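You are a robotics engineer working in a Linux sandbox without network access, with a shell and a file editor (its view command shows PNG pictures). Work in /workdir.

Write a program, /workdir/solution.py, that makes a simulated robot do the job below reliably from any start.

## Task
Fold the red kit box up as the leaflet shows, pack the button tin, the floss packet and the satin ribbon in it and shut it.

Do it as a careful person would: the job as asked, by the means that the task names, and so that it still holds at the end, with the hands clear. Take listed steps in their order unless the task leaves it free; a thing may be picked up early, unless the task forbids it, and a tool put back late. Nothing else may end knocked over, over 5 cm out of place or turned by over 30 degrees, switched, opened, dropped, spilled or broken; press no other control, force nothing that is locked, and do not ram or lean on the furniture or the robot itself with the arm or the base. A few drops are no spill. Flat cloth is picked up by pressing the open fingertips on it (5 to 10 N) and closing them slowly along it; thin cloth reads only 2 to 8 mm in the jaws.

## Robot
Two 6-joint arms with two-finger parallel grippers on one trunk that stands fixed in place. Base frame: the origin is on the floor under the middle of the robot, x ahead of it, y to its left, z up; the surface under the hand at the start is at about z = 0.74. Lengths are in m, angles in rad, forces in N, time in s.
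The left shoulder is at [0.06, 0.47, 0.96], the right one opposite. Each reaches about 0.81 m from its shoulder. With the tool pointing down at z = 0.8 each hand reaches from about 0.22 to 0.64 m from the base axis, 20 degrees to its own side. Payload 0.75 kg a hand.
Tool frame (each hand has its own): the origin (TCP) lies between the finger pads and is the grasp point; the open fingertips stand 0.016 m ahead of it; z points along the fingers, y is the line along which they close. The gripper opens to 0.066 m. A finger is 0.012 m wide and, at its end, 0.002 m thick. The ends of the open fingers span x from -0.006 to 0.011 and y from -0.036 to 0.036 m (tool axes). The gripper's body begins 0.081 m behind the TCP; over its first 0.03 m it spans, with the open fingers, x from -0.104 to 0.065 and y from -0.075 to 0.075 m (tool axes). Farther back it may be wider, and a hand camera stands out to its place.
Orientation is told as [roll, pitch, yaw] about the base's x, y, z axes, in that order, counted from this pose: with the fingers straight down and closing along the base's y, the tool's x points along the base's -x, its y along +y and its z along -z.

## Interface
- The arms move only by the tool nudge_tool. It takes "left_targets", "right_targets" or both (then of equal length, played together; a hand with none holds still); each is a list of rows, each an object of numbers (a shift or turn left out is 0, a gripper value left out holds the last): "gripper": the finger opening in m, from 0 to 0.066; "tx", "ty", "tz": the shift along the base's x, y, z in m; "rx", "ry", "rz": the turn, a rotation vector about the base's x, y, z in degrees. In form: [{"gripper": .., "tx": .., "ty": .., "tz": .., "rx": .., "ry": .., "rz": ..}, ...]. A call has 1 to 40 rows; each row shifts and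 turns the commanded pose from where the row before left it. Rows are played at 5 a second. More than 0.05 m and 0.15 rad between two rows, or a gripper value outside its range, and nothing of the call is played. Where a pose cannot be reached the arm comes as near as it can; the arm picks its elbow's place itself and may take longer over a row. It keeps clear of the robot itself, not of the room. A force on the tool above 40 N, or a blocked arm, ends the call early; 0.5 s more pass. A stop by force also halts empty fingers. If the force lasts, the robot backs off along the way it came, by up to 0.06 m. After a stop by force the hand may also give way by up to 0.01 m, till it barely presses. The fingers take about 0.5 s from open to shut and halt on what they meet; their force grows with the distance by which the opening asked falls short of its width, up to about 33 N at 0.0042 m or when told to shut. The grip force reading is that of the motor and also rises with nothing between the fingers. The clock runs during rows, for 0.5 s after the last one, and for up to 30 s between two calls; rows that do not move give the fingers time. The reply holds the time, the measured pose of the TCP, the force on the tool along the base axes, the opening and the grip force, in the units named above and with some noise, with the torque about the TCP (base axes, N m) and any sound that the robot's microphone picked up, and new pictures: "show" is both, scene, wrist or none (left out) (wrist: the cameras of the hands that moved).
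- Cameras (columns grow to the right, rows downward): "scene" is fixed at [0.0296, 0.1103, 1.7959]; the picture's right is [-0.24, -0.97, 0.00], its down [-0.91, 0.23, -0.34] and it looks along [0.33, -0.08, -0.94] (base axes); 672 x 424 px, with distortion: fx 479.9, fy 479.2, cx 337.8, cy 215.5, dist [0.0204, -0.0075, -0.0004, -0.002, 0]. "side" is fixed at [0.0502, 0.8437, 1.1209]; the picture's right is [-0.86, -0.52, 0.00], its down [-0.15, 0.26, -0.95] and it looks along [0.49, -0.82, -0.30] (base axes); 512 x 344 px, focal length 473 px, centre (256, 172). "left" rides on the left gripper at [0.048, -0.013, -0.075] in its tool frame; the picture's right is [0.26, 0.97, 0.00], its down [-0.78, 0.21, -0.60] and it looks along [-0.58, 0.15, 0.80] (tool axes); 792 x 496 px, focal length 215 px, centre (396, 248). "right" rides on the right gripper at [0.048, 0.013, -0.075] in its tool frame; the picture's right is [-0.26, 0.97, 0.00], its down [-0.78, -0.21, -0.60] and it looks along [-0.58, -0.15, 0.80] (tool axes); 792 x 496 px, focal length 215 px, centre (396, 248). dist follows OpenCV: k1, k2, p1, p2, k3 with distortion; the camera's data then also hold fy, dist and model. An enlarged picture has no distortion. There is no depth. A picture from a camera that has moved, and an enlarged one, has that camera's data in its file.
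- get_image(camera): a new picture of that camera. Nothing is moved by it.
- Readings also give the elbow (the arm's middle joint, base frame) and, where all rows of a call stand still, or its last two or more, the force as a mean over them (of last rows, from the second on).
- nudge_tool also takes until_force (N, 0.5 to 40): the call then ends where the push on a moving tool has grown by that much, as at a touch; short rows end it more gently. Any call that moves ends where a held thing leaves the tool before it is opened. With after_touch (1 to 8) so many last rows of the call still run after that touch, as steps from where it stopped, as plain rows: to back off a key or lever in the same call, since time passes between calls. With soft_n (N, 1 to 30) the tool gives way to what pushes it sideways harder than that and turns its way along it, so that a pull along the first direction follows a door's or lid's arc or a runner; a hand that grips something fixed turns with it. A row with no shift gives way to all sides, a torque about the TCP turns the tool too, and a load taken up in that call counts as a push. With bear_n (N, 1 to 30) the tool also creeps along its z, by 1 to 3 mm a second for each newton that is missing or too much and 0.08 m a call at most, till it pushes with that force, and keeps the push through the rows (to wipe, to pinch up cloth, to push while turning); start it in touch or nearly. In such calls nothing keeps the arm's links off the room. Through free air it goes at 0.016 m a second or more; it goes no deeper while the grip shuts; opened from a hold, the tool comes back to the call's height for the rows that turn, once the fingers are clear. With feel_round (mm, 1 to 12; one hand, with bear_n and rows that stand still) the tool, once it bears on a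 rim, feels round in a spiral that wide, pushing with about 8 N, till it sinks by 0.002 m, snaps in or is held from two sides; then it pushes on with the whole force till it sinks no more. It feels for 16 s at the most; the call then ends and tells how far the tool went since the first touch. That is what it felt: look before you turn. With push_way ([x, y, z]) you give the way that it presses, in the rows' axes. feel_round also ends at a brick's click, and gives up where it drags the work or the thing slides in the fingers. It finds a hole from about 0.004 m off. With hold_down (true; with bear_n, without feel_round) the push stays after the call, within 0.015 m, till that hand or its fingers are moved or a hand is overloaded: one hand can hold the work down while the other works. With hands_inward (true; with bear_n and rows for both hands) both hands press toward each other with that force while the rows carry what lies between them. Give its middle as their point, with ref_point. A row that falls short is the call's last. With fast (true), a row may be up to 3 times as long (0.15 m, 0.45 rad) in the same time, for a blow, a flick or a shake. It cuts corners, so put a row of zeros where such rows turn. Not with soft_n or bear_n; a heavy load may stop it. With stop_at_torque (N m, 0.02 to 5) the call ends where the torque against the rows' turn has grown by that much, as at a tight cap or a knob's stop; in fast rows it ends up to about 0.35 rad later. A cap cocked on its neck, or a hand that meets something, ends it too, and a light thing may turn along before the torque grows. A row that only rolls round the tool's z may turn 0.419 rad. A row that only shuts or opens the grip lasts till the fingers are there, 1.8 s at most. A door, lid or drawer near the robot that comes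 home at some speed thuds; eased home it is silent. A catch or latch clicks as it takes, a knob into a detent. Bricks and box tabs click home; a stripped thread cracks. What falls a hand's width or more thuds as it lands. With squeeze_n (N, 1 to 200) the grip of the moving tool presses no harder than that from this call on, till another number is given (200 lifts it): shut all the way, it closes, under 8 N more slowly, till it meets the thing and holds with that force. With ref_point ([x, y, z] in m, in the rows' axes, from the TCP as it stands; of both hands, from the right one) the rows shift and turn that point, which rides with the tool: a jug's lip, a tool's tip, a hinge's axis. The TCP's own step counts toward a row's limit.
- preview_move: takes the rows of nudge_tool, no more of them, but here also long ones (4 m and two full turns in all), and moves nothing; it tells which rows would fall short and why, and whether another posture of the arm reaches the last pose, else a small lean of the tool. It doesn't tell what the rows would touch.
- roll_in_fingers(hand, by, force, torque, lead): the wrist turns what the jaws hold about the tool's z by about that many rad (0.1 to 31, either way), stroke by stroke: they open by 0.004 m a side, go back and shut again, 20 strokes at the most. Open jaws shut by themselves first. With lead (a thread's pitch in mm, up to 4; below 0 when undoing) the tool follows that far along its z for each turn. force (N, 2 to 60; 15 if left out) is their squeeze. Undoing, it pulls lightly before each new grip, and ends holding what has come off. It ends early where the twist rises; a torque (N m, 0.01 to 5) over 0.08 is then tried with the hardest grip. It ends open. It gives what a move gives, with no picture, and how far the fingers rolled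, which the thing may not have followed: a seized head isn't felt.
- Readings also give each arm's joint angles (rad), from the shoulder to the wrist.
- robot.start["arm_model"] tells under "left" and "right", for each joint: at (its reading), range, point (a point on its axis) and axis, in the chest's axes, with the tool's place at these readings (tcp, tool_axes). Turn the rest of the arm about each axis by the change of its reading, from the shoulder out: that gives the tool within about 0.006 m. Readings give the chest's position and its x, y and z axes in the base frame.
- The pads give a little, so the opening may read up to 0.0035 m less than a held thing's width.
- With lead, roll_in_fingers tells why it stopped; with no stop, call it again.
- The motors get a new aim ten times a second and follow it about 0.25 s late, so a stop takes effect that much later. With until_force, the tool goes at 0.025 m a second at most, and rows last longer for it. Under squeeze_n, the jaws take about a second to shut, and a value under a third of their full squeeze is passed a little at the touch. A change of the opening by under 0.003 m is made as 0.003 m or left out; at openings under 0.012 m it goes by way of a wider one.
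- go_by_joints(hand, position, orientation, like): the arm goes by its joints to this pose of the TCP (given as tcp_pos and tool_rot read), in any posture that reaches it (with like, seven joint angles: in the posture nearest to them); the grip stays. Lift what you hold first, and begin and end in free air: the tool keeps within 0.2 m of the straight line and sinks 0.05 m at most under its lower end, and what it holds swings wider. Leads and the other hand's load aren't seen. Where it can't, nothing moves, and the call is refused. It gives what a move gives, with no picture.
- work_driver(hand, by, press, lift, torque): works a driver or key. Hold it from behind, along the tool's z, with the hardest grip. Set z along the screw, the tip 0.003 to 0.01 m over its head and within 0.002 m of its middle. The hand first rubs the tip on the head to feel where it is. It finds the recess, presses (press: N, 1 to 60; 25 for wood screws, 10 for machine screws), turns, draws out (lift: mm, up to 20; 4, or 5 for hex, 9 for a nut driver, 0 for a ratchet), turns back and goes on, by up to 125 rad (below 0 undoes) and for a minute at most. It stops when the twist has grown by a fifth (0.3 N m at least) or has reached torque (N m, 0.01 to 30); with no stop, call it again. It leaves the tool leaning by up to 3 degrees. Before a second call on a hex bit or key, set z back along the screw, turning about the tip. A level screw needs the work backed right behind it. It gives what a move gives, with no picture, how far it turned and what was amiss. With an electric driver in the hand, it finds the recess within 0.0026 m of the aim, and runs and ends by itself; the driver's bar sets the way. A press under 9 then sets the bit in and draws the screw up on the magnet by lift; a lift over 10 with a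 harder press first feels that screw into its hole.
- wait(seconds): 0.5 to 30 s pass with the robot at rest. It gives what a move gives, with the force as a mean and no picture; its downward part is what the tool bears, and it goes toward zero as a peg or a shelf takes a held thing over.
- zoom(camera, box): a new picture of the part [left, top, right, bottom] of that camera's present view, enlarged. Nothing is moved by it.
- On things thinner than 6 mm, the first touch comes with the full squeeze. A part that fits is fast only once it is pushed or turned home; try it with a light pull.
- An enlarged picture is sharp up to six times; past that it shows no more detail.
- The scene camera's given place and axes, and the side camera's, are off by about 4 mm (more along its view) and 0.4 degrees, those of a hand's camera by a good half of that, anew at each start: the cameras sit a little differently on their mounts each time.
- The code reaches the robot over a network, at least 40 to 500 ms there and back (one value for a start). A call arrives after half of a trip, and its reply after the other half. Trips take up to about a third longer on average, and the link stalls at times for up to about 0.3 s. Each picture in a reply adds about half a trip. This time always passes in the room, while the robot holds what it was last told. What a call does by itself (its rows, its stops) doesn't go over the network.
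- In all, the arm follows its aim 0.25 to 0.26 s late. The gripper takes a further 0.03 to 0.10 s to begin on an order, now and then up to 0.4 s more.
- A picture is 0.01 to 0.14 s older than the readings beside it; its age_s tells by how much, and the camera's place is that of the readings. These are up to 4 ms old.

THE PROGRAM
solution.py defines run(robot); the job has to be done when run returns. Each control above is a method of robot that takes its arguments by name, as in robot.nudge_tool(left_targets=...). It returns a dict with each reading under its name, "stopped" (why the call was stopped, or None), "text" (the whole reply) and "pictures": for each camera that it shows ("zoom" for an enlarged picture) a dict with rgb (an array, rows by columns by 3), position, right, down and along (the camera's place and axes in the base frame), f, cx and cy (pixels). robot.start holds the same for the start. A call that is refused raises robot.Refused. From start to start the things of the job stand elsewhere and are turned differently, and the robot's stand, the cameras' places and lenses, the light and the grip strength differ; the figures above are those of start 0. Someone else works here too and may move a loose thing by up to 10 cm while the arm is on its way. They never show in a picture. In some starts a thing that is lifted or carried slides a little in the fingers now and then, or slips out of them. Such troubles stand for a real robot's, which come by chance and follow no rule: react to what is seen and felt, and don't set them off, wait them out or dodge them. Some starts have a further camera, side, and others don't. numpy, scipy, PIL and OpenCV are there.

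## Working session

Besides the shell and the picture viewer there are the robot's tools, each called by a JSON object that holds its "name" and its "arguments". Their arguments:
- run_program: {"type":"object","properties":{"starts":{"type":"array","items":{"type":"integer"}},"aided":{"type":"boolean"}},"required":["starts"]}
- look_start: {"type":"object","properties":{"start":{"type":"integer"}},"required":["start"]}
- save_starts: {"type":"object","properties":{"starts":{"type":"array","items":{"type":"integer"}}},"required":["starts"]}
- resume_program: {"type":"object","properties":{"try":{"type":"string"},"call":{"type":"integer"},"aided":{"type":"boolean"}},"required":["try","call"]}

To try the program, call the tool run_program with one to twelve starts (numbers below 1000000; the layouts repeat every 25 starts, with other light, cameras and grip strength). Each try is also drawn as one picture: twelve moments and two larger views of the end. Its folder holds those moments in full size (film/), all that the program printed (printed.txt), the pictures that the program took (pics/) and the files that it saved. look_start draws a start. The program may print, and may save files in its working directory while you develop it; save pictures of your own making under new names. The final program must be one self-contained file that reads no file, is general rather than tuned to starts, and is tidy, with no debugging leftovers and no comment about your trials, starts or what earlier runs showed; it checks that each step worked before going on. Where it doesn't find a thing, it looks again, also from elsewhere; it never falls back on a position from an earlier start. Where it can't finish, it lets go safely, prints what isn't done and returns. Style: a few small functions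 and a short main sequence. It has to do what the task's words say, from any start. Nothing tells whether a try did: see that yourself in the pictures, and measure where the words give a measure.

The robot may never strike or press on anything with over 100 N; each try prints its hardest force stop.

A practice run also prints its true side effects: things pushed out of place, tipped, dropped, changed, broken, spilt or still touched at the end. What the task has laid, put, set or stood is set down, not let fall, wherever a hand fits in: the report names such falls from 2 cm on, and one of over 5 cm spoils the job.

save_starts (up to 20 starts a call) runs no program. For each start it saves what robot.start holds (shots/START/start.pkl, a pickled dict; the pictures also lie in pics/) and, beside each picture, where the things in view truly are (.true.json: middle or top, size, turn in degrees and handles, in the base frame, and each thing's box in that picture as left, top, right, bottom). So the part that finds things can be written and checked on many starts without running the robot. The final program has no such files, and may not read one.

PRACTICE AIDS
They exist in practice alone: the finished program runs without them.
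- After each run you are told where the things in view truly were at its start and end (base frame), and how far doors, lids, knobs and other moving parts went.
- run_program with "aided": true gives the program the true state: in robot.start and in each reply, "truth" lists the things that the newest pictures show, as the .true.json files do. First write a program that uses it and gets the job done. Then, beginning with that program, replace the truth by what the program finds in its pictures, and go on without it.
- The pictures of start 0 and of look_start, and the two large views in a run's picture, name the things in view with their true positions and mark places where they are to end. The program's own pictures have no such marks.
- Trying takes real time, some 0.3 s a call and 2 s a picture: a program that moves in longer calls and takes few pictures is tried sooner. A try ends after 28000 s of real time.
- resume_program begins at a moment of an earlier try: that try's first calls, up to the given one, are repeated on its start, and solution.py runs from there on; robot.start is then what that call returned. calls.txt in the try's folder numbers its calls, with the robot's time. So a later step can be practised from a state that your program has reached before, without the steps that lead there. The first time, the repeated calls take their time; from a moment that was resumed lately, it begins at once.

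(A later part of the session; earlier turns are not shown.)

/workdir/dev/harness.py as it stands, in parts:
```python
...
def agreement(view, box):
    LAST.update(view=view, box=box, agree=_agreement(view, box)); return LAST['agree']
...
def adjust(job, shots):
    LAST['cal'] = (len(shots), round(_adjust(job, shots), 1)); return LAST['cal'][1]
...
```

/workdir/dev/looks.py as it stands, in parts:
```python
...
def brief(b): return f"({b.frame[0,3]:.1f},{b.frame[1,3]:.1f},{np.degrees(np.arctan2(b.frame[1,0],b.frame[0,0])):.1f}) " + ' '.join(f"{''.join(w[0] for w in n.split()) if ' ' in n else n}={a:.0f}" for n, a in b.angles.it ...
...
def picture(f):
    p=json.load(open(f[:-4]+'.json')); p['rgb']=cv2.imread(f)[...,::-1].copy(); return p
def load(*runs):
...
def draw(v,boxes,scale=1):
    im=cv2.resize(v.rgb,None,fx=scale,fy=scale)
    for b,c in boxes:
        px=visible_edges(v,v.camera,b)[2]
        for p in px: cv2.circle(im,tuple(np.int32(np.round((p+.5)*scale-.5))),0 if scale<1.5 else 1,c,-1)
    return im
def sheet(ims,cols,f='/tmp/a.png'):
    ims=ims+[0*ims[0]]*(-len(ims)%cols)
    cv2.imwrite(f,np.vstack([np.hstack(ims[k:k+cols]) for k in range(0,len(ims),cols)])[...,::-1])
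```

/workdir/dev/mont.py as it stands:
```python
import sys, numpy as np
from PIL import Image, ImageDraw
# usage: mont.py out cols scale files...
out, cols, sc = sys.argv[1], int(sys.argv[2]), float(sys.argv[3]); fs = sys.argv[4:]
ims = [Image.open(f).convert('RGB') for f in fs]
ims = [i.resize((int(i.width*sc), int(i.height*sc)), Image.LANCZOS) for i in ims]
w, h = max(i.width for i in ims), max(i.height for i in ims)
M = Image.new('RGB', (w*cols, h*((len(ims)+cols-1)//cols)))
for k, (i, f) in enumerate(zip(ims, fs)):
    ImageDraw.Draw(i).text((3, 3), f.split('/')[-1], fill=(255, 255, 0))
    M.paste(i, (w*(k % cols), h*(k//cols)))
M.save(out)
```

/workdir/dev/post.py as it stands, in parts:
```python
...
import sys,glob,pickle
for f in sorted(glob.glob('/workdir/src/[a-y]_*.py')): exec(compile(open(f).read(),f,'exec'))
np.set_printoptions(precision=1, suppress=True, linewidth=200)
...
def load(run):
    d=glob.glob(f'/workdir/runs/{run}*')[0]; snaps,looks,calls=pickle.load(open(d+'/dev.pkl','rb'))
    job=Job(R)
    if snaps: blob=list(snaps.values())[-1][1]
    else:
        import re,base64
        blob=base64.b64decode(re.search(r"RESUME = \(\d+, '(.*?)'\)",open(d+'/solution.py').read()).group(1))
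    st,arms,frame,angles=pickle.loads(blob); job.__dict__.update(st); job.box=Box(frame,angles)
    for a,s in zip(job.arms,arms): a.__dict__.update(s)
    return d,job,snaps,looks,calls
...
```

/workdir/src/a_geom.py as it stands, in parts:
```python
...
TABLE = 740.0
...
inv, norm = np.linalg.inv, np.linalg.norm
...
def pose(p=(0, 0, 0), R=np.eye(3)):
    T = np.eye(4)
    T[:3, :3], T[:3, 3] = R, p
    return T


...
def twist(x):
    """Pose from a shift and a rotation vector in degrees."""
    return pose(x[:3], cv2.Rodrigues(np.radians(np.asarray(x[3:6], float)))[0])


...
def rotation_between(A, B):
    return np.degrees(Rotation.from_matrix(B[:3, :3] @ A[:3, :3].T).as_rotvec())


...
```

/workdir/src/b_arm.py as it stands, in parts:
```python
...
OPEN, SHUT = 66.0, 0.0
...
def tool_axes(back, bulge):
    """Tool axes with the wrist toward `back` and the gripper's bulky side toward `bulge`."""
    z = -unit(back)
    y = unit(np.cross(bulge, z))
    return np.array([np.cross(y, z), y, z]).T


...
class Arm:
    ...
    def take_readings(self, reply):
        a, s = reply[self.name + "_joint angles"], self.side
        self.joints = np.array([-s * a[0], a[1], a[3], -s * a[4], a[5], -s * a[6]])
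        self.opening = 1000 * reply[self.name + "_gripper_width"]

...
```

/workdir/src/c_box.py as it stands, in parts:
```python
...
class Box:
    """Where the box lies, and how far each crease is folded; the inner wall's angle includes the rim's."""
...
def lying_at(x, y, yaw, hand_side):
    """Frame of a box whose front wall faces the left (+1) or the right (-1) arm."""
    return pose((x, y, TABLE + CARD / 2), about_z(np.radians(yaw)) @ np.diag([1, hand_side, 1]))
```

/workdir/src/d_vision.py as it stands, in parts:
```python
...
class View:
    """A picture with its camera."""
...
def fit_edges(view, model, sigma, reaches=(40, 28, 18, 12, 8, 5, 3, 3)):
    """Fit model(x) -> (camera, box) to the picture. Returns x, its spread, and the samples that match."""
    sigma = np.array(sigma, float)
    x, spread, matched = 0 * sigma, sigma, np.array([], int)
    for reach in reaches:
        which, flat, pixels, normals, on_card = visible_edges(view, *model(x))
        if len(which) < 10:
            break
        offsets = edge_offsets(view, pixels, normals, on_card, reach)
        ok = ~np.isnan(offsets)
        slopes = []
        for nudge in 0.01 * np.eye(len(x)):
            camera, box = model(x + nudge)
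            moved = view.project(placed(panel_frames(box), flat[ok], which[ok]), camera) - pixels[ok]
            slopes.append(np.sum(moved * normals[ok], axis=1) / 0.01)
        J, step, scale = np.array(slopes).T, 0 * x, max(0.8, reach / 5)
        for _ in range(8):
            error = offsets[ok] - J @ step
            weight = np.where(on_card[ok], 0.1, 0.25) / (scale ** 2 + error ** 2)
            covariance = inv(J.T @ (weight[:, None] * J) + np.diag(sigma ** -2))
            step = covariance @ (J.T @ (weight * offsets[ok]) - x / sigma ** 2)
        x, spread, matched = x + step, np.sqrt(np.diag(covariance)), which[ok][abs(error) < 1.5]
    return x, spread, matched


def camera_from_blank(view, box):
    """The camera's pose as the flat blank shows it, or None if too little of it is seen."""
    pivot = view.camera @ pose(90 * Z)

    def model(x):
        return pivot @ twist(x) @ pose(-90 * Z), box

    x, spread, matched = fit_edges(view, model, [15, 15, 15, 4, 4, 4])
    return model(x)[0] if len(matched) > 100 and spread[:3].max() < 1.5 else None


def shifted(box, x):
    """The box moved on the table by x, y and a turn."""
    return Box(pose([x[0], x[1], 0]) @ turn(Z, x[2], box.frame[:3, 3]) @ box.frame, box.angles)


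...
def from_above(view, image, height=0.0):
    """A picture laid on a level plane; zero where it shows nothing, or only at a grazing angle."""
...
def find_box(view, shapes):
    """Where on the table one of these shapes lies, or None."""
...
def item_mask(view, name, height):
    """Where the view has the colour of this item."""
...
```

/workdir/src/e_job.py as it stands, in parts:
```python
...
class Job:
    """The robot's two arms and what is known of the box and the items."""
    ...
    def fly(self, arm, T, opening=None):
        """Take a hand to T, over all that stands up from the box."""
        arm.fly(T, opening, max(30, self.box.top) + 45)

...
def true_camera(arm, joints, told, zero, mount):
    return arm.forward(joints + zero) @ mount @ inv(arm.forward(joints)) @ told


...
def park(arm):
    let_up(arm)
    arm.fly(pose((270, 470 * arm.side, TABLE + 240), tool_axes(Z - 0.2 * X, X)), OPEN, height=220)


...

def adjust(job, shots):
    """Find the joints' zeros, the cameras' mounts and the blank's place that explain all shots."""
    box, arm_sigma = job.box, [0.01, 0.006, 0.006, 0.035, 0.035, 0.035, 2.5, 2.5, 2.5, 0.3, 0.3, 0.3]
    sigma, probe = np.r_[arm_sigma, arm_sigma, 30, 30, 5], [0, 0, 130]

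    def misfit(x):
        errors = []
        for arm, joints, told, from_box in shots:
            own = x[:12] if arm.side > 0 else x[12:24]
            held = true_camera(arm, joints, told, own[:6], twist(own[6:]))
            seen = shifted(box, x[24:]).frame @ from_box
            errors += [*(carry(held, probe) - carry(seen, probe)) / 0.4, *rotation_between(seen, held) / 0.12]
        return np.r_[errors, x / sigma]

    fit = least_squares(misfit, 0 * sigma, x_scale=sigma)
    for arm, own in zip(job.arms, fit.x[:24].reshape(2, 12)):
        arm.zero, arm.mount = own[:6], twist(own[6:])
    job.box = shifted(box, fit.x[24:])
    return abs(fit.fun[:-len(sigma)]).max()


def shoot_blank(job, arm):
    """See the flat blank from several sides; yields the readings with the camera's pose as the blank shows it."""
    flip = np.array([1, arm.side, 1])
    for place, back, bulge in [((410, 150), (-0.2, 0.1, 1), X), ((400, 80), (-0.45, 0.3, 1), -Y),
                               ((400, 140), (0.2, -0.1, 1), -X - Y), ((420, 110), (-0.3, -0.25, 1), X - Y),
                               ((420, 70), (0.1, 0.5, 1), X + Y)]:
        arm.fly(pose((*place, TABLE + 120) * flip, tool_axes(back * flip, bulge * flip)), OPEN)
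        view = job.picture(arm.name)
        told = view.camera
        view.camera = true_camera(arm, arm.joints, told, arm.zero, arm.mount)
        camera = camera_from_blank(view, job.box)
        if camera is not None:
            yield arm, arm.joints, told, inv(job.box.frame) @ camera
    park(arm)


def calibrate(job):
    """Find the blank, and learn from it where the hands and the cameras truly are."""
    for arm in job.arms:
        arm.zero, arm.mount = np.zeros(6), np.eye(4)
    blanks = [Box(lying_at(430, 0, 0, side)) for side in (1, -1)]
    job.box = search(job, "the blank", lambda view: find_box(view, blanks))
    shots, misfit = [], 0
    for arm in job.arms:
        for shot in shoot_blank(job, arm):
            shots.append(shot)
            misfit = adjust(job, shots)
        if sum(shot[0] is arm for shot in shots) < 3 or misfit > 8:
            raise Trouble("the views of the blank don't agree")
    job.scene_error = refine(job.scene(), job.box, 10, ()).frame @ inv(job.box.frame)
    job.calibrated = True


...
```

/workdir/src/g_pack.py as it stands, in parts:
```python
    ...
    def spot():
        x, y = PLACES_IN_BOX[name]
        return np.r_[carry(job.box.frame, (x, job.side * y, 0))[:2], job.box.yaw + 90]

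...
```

```bash
cd /workdir && python3 dev/mont.py /tmp/a.png 2 0.75 runs/050_start0/pics/{500,513}_left.png runs/048_start0/pics/{409,413}_left.png; python3 - <<'EOF'
from PIL import Image
im=Image.open('/workdir/start0/pics/000_side.png'); print(im.size)
EOF
ls start0/pics runs/0[0-1]*/pics 2>/dev/null | grep zoom | head
```

```text
(512, 344)
001_zoom.json
001_zoom.png
002_zoom.json
002_zoom.png
003_zoom.json
003_zoom.png
004_zoom.json
004_zoom.png
005_zoom.json
005_zoom.png
```

View /tmp/a.png

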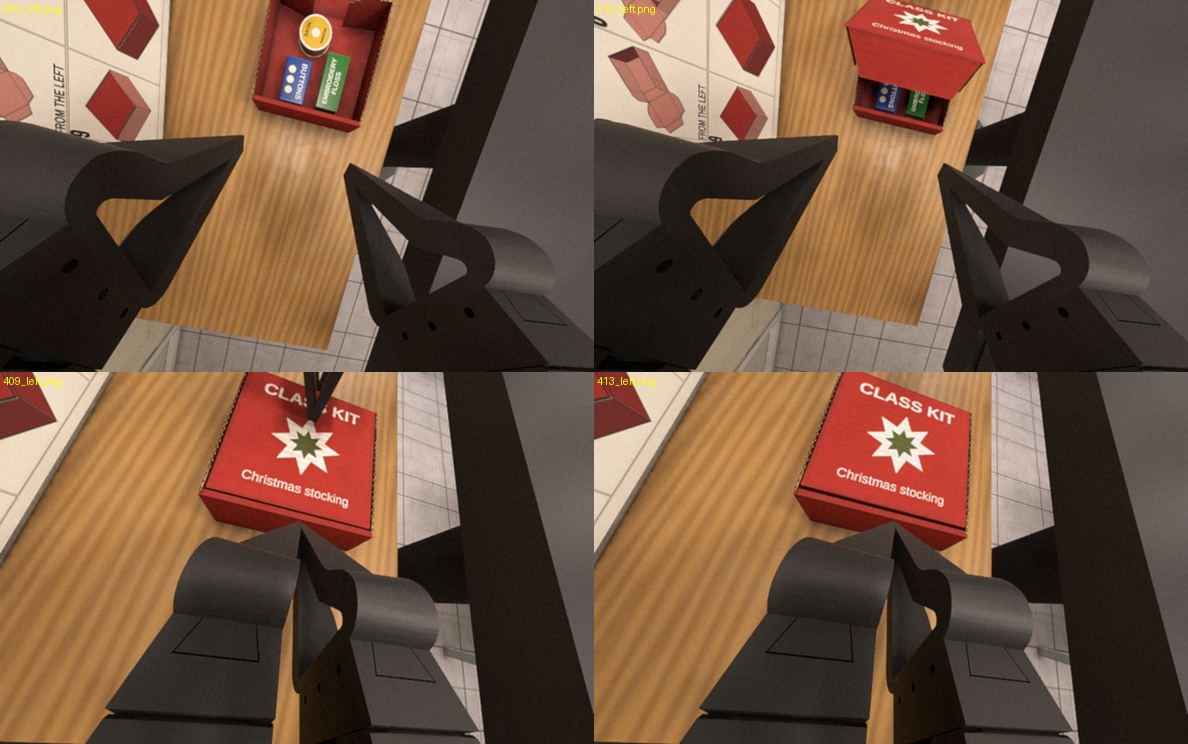

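```bash
cd /workdir && python3 dev/post.py 050_start0 469 481; python3 dev/mont.py /tmp/a.png 3 0.6 runs/050_start0/pics/{527,541}_left.png runs/050_start0/film/*{09,10,11}*.png; ls runs/050_start0/film
```

```text
469 l 14 tips [ -0.8 103.2  33.5] F [-4.5  3.3  3.8] w=0.0 
470 l 4 tips [ 1.5 85.6 36.5] F [-4.9  4.8  3.4] w=0.0 
471 r 26 tips [   0.8 -305.7   73.9] F [-4.5  0.7  4.1] w=0.0 
472 r 27 tips [  0.5 -85.5  99.5] F [-4.8 -3.4  4.7] w=0.0 
473 r 32 tips [  4.5 -31.6  92.1] [  5.3 -79.2  55.9] F [-7.4 -6.2 10.1] w=59.0 
474 l 17 tips [ 0.5 56.9 80.4] F [-4.   3.3  3.7] w=0.0 
475 l 14 tips [ 2.2 64.6 62.8] F [ 0.8 -1.7  4.5] w=0.0 
475 r 14 tips [  4.7 -23.3  77.7] [  5.5 -78.5  54.7] F [-3.8 -3.7 12.2] w=59.0 
476 l 9 tips [  0.7 117.5  90.1] F [ 6.1 -4.2 -4.5] w=0.0 
477 r 8 tips [  5.  -25.9  68.4] [  5.6 -78.1  54.2] F [-5.4 -4.4 11.7] w=53.3 
478 r 16 tips [   2.3 -136.1  141.4] [   2.6 -186.4  129.1] F [ 6.8  6.4 -2.2] w=51.0 
480 l 13 tips [-32.1 157.2 239.4] [ 34.2 157.3 245.7] F [ 0.7 -0.3 -3.4] w=65.8 
00_0s.png
01_74s.png
02_156s.png
03_257s.png
04_465s.png
05_713s.png
06_852s.png
07_1044s.png
08_1419s.png
09_1584s.png
10_1772s.png
11_1865s.png
```

View /tmp/a.png

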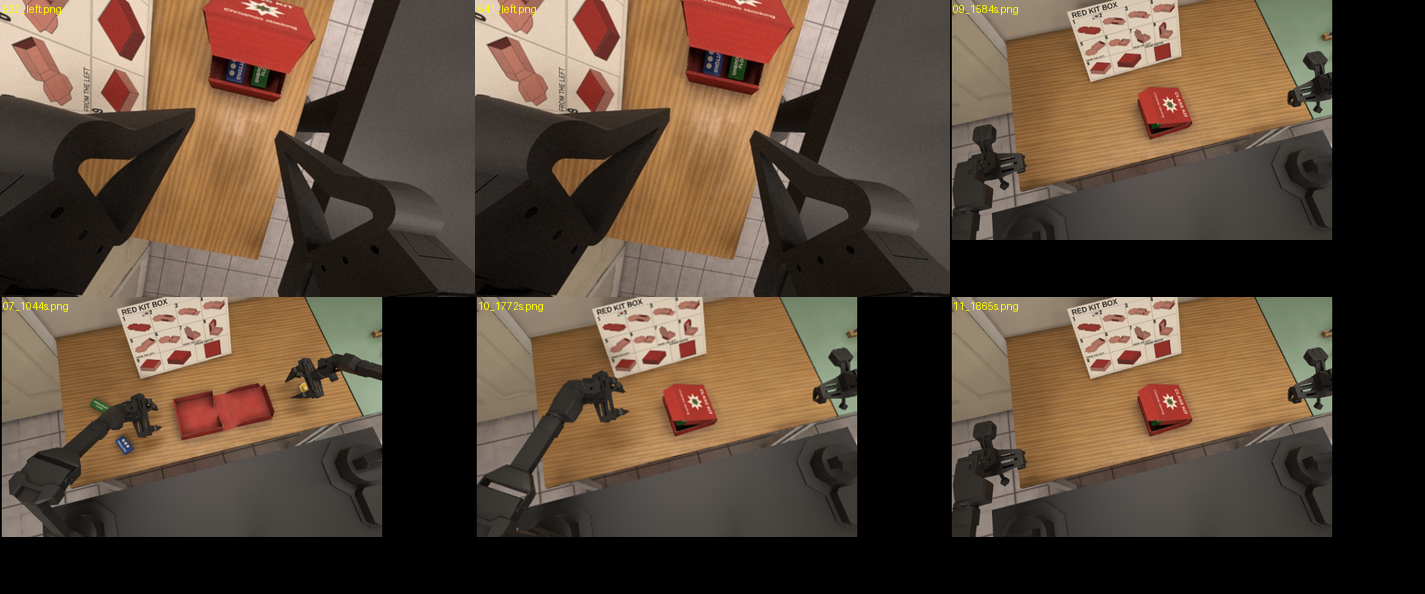

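```bash
cd /workdir && cat > dev/replay.py <<'EOF'
"""pictures of a run by call number"""
exec(open('/workdir/dev/looks.py').read())
def shots_of(run):
    d=glob.glob(f'/workdir/runs/{run}*')[0]; snaps,looks,calls=pickle.load(open(d+'/dev.pkl','rb'))
    got=[(n,kw['camera'],r) for n,name,kw,r in calls if name=='get_image']
    files=sorted([f for f in glob.glob(d+'/pics/*.png') if not os.path.basename(f).startswith('000')],key=lambda f:int(os.path.basename(f).split('_')[0]))
    files=files[len(files)-len(got):]; out={}
    for (n,cam,r),f in zip(got,files):
        assert f.endswith(cam+'.png'),(f,cam)
        out[n]=dict(cam=cam,file=f,truth=r.get('truth'),reply=[q for k,_,_,q in calls if k<=n and 'left_joint angles' in q][-1])
    return out,snaps,looks,calls
class R0: start=pickle.load(open('/workdir/shots/0/start.pkl','rb'))
def job_at(snaps,name):
    job=Job(R0); st,arms,frame,angles=pickle.loads(snaps[name][1]); job.__dict__.update(st); job.box=Box(frame,angles)
    for a,s in zip(job.arms,arms): a.__dict__.update(s)
    return job
def view_at(job,s):
    v=View(picture(s['file']))
    if s['cam']=='scene': v.camera=inv(job.scene_error)@v.camera
    else:
        a=job.arms[s['cam']=='right']; a.take_readings(s['reply']); v.camera=true_camera(a,a.joints,v.camera,a.zero,a.mount)
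    return v
EOF
cat > /tmp/w/c8.py <<'EOF'
exec(open('/workdir/dev/replay.py').read())
S,*_=shots_of('050_start8'); job=Job(R0); ns=sorted(S)[:11]; shots=[]; ims=[]
v=view_at(job,S[ns[0]]); job.box=find_box(v,[Box(lying_at(430,0,0,k)) for k in (1,-1)]); print(brief(job.box))
for n in ns[1:]:
    s=S[n]
    if s['cam']=='scene': break
    told=View(picture(s['file'])).camera; v=view_at(job,s); a=job.arms[s['cam']=='right']
    pivot=v.camera@pose(90*Z); box=job.box
    x,sp,m=fit_edges(v,lambda x:(pivot@twist(x)@pose(-90*Z),box),[15,15,15,4,4,4]); cam=camera_from_blank(v,job.box); e=None
    v.camera=pivot@twist(x)@pose(-90*Z); ims.append(cv2.resize(draw(v,[(box,(0,255,255))]),None,fx=.5,fy=.5,interpolation=cv2.INTER_AREA))
    print(n,s['cam'],x,sp[:3],len(m),f'{agreement(v,box):.2f}',end=' ')
    if cam is not None: shots.append((a,a.joints,told,inv(job.box.frame)@cam)); e=adjust(job,shots)
    print(e,brief(job.box))
sheet(ims,4)
EOF
python3 /tmp/w/c8.py
```

```text
(362.5,115.0,-40.0) 
5 left [-4.   3.   3.3  0.1 -0.7  2.5] [0.6 0.3 0.4] 278 0.96 0.04229398374152472 (357.4,119.9,-38.6) 
7 left [ 5.5  2.4  2.5  0.1 -0.3 -0.3] [2.5 0.4 1. ] 136 0.94 None (357.4,119.9,-38.6) 
9 left [ 3.1  0.8 -0.6 -0.2  0.1 -0.1] [0.9 0.4 0.3] 282 0.91 0.6550299245891028 (356.0,121.6,-38.9) 
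11 left [ 2.4  1.4 -0.1  0.   0.  -0.2] [0.7 0.6 0.5] 234 0.93 1.4353774167946654 (355.9,122.4,-39.0) 
13 left [ 0.8  1.2  1.2 -0.1  0.1  0.1] [0.3 0.3 0.3] 364 0.99 1.9102158624900767 (356.2,121.8,-38.9) 
16 right [ 7.1  1.4  4.1 -0.3  1.   0.1] [1.6 5.8 6.5] 138 0.71 None (356.2,121.8,-38.9) 
18 right [-0.4  7.2  6.  -1.1  0.1 -0.6] [0.4 0.5 0.3] 408 0.93 1.927505516046324 (354.5,120.2,-39.2) 
20 right [-2.2 -0.7 -0.2  0.7  0.   0.1] [0.9 0.6 1.2] 270 0.90 1.9091254509666555 (354.2,120.1,-39.3) 
22 right [ 0.5  1.6 -1.4 -0.2 -0.9 -0.7] [0.9 2.  2.7] 107 0.89 None (354.2,120.1,-39.3) 
24 right [-0.5  1.   0.6 -0.5 -0.4 -0.2] [0.4 1.  1.7] 258 1.00 None (354.2,120.1,-39.3) 
```

View /tmp/a.png

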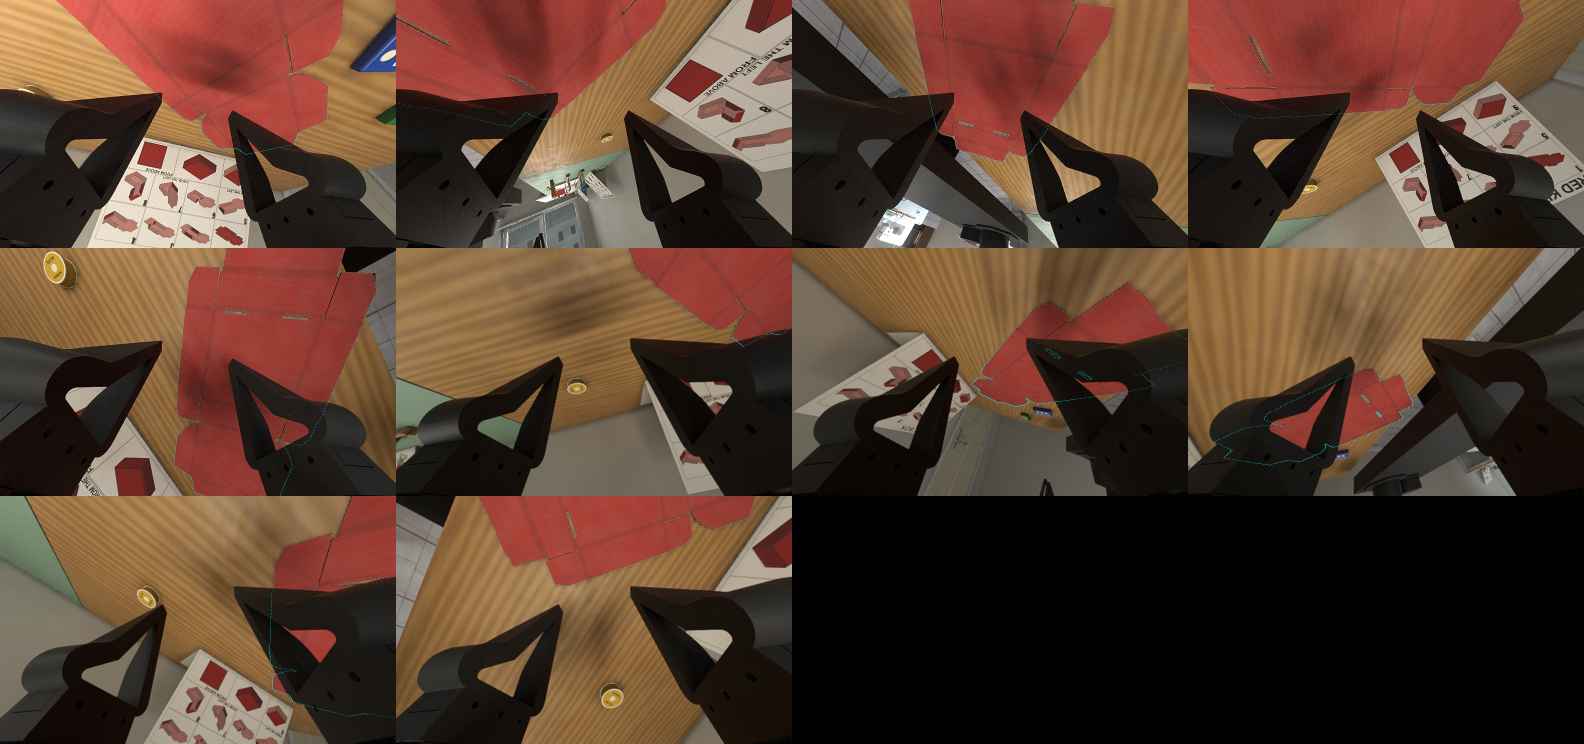

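```bash
cd /workdir && cat > /tmp/w/ed.py <<'EOF'
def sub(f, old, new, count=1):
    f='/workdir/src/'+f if not f.startswith('/') else f
    s=open(f).read(); assert s.count(old)>=1,(f,old); open(f,'w').write(s.replace(old,new,count))
def between(f, start, stop, new):
    f='/workdir/src/'+f if not f.startswith('/') else f
    s=open(f).read(); a=s.index(start); z=s.index(stop,a) if stop else len(s); open(f,'w').write(s[:a]+new+s[z:])
A,B,C,D,E,F,G,H,M='a_geom.py b_arm.py c_box.py d_vision.py e_job.py f_fold.py g_pack.py h_shut.py y_main.py'.split()
EOF
python3 - <<'EOF'
exec(open('/tmp/w/ed.py').read())
sub(D,'Returns x, its spread, and the samples that match."""','Returns x and its covariance."""')
sub(D,'    x, spread, matched = 0 * sigma, sigma, np.array([], int)\n','    x, covariance = 0 * sigma, np.diag(sigma ** 2)\n')
sub(D,'''        x, spread, matched = x + step, np.sqrt(np.diag(covariance)), which[ok][abs(error) < 1.5]
    return x, spread, matched
''','''        x = x + step
    return x, covariance
''')
between(D,'def camera_from_blank(','def shifted(','''PIVOT = pose(90 * Z)


def fit_camera(view, box):
    """Move the view's camera to where the box's outline shows it. Returns the covariance about the pivot."""
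    pivot = view.camera @ PIVOT

    def model(x):
        return pivot @ twist(x) @ inv(PIVOT), box

    x, covariance = fit_edges(view, model, [15, 15, 15, 4, 4, 4])
    view.camera = model(x)[0]
    return covariance


''')
between(E,'def adjust(','def calibrate(','''def adjust(job, shots):
    """Find the joints' zeros, the cameras' mounts and the blank's place that explain all shots."""
    box, arm_sigma = job.box, [0.01, 0.006, 0.006, 0.035, 0.035, 0.035, 2.5, 2.5, 2.5, 0.3, 0.3, 0.3]
    sigma, play_in_joints = np.r_[arm_sigma, arm_sigma, 30, 30, 5], np.diag(np.repeat([0.3, 0.1], 3) ** 2)

    def misfit(x):
        errors = []
        for arm, joints, told, from_box, covariance in shots:
            own = x[:12] if arm.side > 0 else x[12:24]
            held = true_camera(arm, joints, told, own[:6], twist(own[6:])) @ PIVOT
            error = inv(shifted(box, x[24:]).frame @ from_box @ PIVOT) @ held
            errors += [*inv(np.linalg.cholesky(covariance + play_in_joints))
                       @ np.r_[error[:3, 3], rotation_between(pose(), error)]]
        return np.r_[errors, x / sigma]

    fit = least_squares(misfit, 0 * sigma, x_scale=sigma)
    for arm, own in zip(job.arms, fit.x[:24].reshape(2, 12)):
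        arm.zero, arm.mount = own[:6], twist(own[6:])
    job.box = shifted(box, fit.x[24:])
    return abs(fit.fun[:-len(sigma)]).max()


def shoot_blank(job, arm):
    """See the flat blank from several sides; yields the readings with the camera's pose as the blank shows it."""
    flip, middle = np.array([1, arm.side, 1]), job.box.spot("back", 0, 0)[1] * Y
    for place, back, bulge in [((410, 150), (-0.2, 0.1, 1), X), ((400, 80), (-0.45, 0.3, 1), -Y),
                               ((400, 140), (0.2, -0.1, 1), -X - Y), ((420, 110), (-0.3, -0.25, 1), X - Y),
                               ((420, 70), (0.1, 0.5, 1), X + Y)]:
        poses = [pose((*place, TABLE + 120) * flip + share * middle, tool_axes(back * flip, bulge * flip))
                 for share in (0.8, 0.6, 0.4, 0.2, 0)]
        arm.fly(next(filter(arm.reaches, poses), poses[-1]), OPEN)
        view = job.picture(arm.name)
        told = view.camera
        view.camera = true_camera(arm, arm.joints, told, arm.zero, arm.mount)
        covariance = fit_camera(view, job.box)
        if agreement(view, job.box) > 0.7:
            yield arm, arm.joints, told, inv(job.box.frame) @ view.camera, covariance
    park(arm)


''')
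EOF
cat > /tmp/w/c8.py <<'EOF'
exec(open('/workdir/dev/replay.py').read())
for run in sys.argv[1:]:
  S,*_=shots_of(run); job=Job(R0); ns=sorted(S)[:11]; shots=[]
  v=view_at(job,S[ns[0]]); job.box=find_box(v,[Box(lying_at(430,0,0,k)) for k in (1,-1)]); print(brief(job.box))
  for n in ns[1:]:
    s=S[n]
    if s['cam']=='scene': break
    told=View(picture(s['file'])).camera; v=view_at(job,s); a=job.arms[s['cam']=='right']
    c=fit_camera(v,job.box); g=agreement(v,job.box); e=None
    if g>0.7: shots.append((a,a.joints,told,inv(job.box.frame)@v.camera,c)); e=adjust(job,shots)
    print(n,s['cam'],f'{g:.2f} {e:.1f}',brief(job.box))
  for a in job.arms: print(np.degrees(a.zero).round(2),a.mount[:3,3])
EOF
python3 /tmp/w/c8.py 050_start8 050_start0 | grep -v '^[0-9] \|^1[0-8] '; python3 - <<'EOF'
exec(open('/workdir/dev/replay.py').read())
S,snaps,*_=shots_of('050_start0')
for a in job_at(snaps,'cal').arms: print('old',np.degrees(a.zero).round(2),a.mount[:3,3])
EOF
```

```text
(362.5,115.0,-40.0) 
20 right 0.90 1.8 (354.8,119.4,-39.3) 
22 right 0.90 1.8 (354.9,119.5,-39.3) 
24 right 1.00 1.7 (354.6,119.5,-39.4) 
[-0.4 -0.2 -0.2  0.9  1.2  0.6] [0.4 2.3 1.2]
[ 0.7 -0.  -0.  -0.9 -0.8  1.1] [-0.8 -1.1 -0.3]
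(402.5,27.5,-4.0) 
20 right 0.83 1.6 (401.8,38.1,-4.5) 
22 right 0.98 1.5 (401.8,38.1,-4.5) 
24 right 0.96 1.6 (401.6,38.9,-4.6) 
[ 0.2 -0.2  0.4  0.4  1.5 -1.5] [-0.8  2.1 -0.3]
[-0.4 -0.2  0.   2.5  0.3  1.5] [-3.3 -0.5  3.9]
old [ 0.1 -0.2  0.4  0.4  1.6 -1.5] [-0.9  2.2 -0.2]
old [-0.4 -0.3  0.2  2.6  0.3  1.4] [-3.5 -0.5  3.9]
```

```bash
cd /workdir && sed -i "s/    if snaps: blob=list(snaps.values())\[-1\]\[1\]/    if snaps: blob=list(snaps.values())[-1][1]/" dev/post.py && python3 dev/post.py 050_start0 106 139 | cut -c1-130; python3 dev/post.py 050_start0 345 359 | cut -c1-130
cat > /tmp/w/r1.py <<'EOF'
exec(open('/workdir/dev/replay.py').read())
S,snaps,*_=shots_of('050_start0'); job=job_at(snaps,'cal'); ims=[]
for n,h in ((435,18),(437,18),(442,90),(447,20),(450,20),(455,20)):
    v=view_at(job,S[n]); c=(413,-463) if n<440 else (415,-35); i,j=int(c[0]/2.5),int((c[1]+750)/2.5)
    m=item_mask(v,'satin ribbon',h)[i-32:i+32,j-32:j+32]; a=from_above(v,v.rgb,h)[i-32:i+32,j-32:j+32]
    ims.append(cv2.resize(np.vstack([a,np.dstack([m*255]*3)]),None,fx=3.5,fy=3.5,interpolation=cv2.INTER_NEAREST))
sheet(ims,6)
EOF
python3 /tmp/w/r1.py
```

```text
106 r 17 tips [-1.1 88.8 14.8] F [-6.4 -8.   4. ] w=0.0 
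107 r 7 tips [ 1.7 92.2 -0.1] F [ 2.2 -3.  24.4] w=0.0 
108 l 3 tips [-31.7 160.3  91.8] [ 34.8 160.4  97.7] F [-5.6  2.1  1.2] w=66.0 
110 l 20 tips [  1.2 215.9  11.4] [  1.4 176.4  21.8] F [ 0.3 -0.2  2.4] w=40.0 
111 l 18 tips [ -1.8 191.4  -0.8] [ -1.8 150.6   9.7] F [-4.5 15.1  9.4] w=41.3 
112 l 5 tips [ -1.8 191.3  -0.3] [ -1.8 150.   10.4] F [-3.  14.   2.9] w=41.9 
113 l 19 tips [  0.4 211.8  15.4] [  0.3 172.4  26. ] F [ 1.2 -1.7  3. ] w=40.0 
115 l 8 tips [  0.5 214.3  13.5] [  0.5 174.9  24.1] F [ 1.2 -1.4  2.4] w=40.0 
116 l 18 tips [ -2.7 191.1  -0.9] [ -2.8 150.    9.7] F [-8.  16.4  9.6] w=41.6 
117 l 5 tips [ -2.6 191.1  -0.9] [ -2.9 150.1   9.7] F [-9.1 16.9  6.6] w=41.6 
118 l 19 tips [  0.7 212.4  14.5] [  0.5 173.   25.1] F [ 0.7 -1.1  2.6] w=40.0 
120 l 8 tips [ -0.4 215.6  12.1] [ -0.4 176.2  22.6] F [ 0.  -2.2  3. ] w=40.0 
121 l 18 tips [ -2.2 191.7  -1.1] [ -2.2 150.6   9.5] F [-7.8 18.  10.6] w=41.6 
122 l 5 tips [ -1.8 191.7  -0.3] [ -1.8 150.6  10.3] F [-5.4 13.4  6.7] w=41.6 
123 l 19 tips [ -0.2 213.1  15.6] [ -0.1 173.7  26.1] F [ 0.  -1.2  4. ] w=40.0 
125 l 8 tips [ -0.  214.7  11.9] [  0.1 175.2  22.3] F [-0.3  0.1  2.4] w=40.0 
126 l 18 tips [ -1.8 191.   -0.8] [ -1.6 150.2   9.8] F [-6.8 17.4  7.8] w=41.3 
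127 l 5 tips [ -1.6 191.1  -0.4] [ -1.5 150.1  10.2] F [-4.3 12.4  3.9] w=41.6 
128 l 19 tips [ -0.1 212.2  15.7] [ -0.  172.8  26.4] F [ 0.2 -1.4  3.7] w=40.0 
130 l 8 tips [  0.5 215.4  12.2] [  0.7 176.   22.8] F [ 0.6 -0.7  2.5] w=40.0 
131 l 18 tips [  0.4 191.2  -1.1] [  0.4 150.1   9.5] F [-2.4 13.9  7.6] w=41.6 
132 l 5 tips [  0.6 190.7  -0.2] [  0.7 149.6  10.5] F [-3.9 15.2  3.1] w=41.6 
133 l 19 tips [  1.2 212.6  16.6] [  1.2 173.2  27.2] F [-0.4 -1.1  3.5] w=40.0 
135 l 8 tips [  1.4 214.1  12.9] [  1.5 174.7  23.5] F [-0.3 -1.6  2.7] w=40.0 
136 l 18 tips [ -0.2 191.   -0.7] [ -0.1 150.3  10.1] F [-6.8 15.8  9.8] w=41.3 
137 l 5 tips [ -0.3 191.   -0.1] [ -0.2 149.9  10.6] F [-2.4 11.8  4.2] w=41.6 
138 l 19 tips [  0.8 212.9  15.6] [  0.8 173.6  26.3] F [ 0.1 -2.   3.4] w=40.0 
345 r 20 tips [   0.1 -324.2   23.9] [   0.  -363.4   12.7] F [1.3 0.6 2.1] w=40.0 
346 r 18 tips [   0.9 -302.5   11.8] [   0.5 -343.3    0.3] F [ -3.  -14.6   9.5] w=41.6 
347 r 5 tips [   1.  -302.5   11.4] [   0.8 -343.3   -0. ] F [ -4.9 -14.6   6.2] w=41.6 
348 r 19 tips [   1.  -324.9   23.8] [   0.8 -364.1   12.4] F [1.  1.3 2.7] w=40.0 
350 r 8 tips [   1.1 -327.4   23.1] [   0.9 -366.7   12. ] F [1.7 2.4 1. ] w=40.0 
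351 r 18 tips [   0.9 -302.5   11.8] [   0.6 -343.3    0.3] F [ -4.6 -14.4  12. ] w=41.6 
352 r 5 tips [   1.  -302.2   12.3] [   0.7 -343.     0.7] F [ -2.4 -13.3   7. ] w=41.6 
353 r 19 tips [   1.4 -325.8   24.4] [   1.4 -365.    13.2] F [2.  2.3 2.7] w=40.0 
355 r 8 tips [   0.4 -327.4   21. ] [   0.1 -366.7    9.8] F [0.  1.5 2.6] w=40.0 
356 r 18 tips [   1.1 -301.6   12.2] [   0.8 -342.4    0.7] F [ -5.7 -15.8   7.6] w=41.6 
357 r 5 tips [   0.8 -301.7   12.2] [   0.7 -342.5    0.7] F [ -1.8 -11.5   5.4] w=41.6 
358 r 19 tips [  -0.6 -327.2   22.5] [  -0.7 -366.4   11.3] F [-3.9 -0.5  2.3] w=40.0 
```

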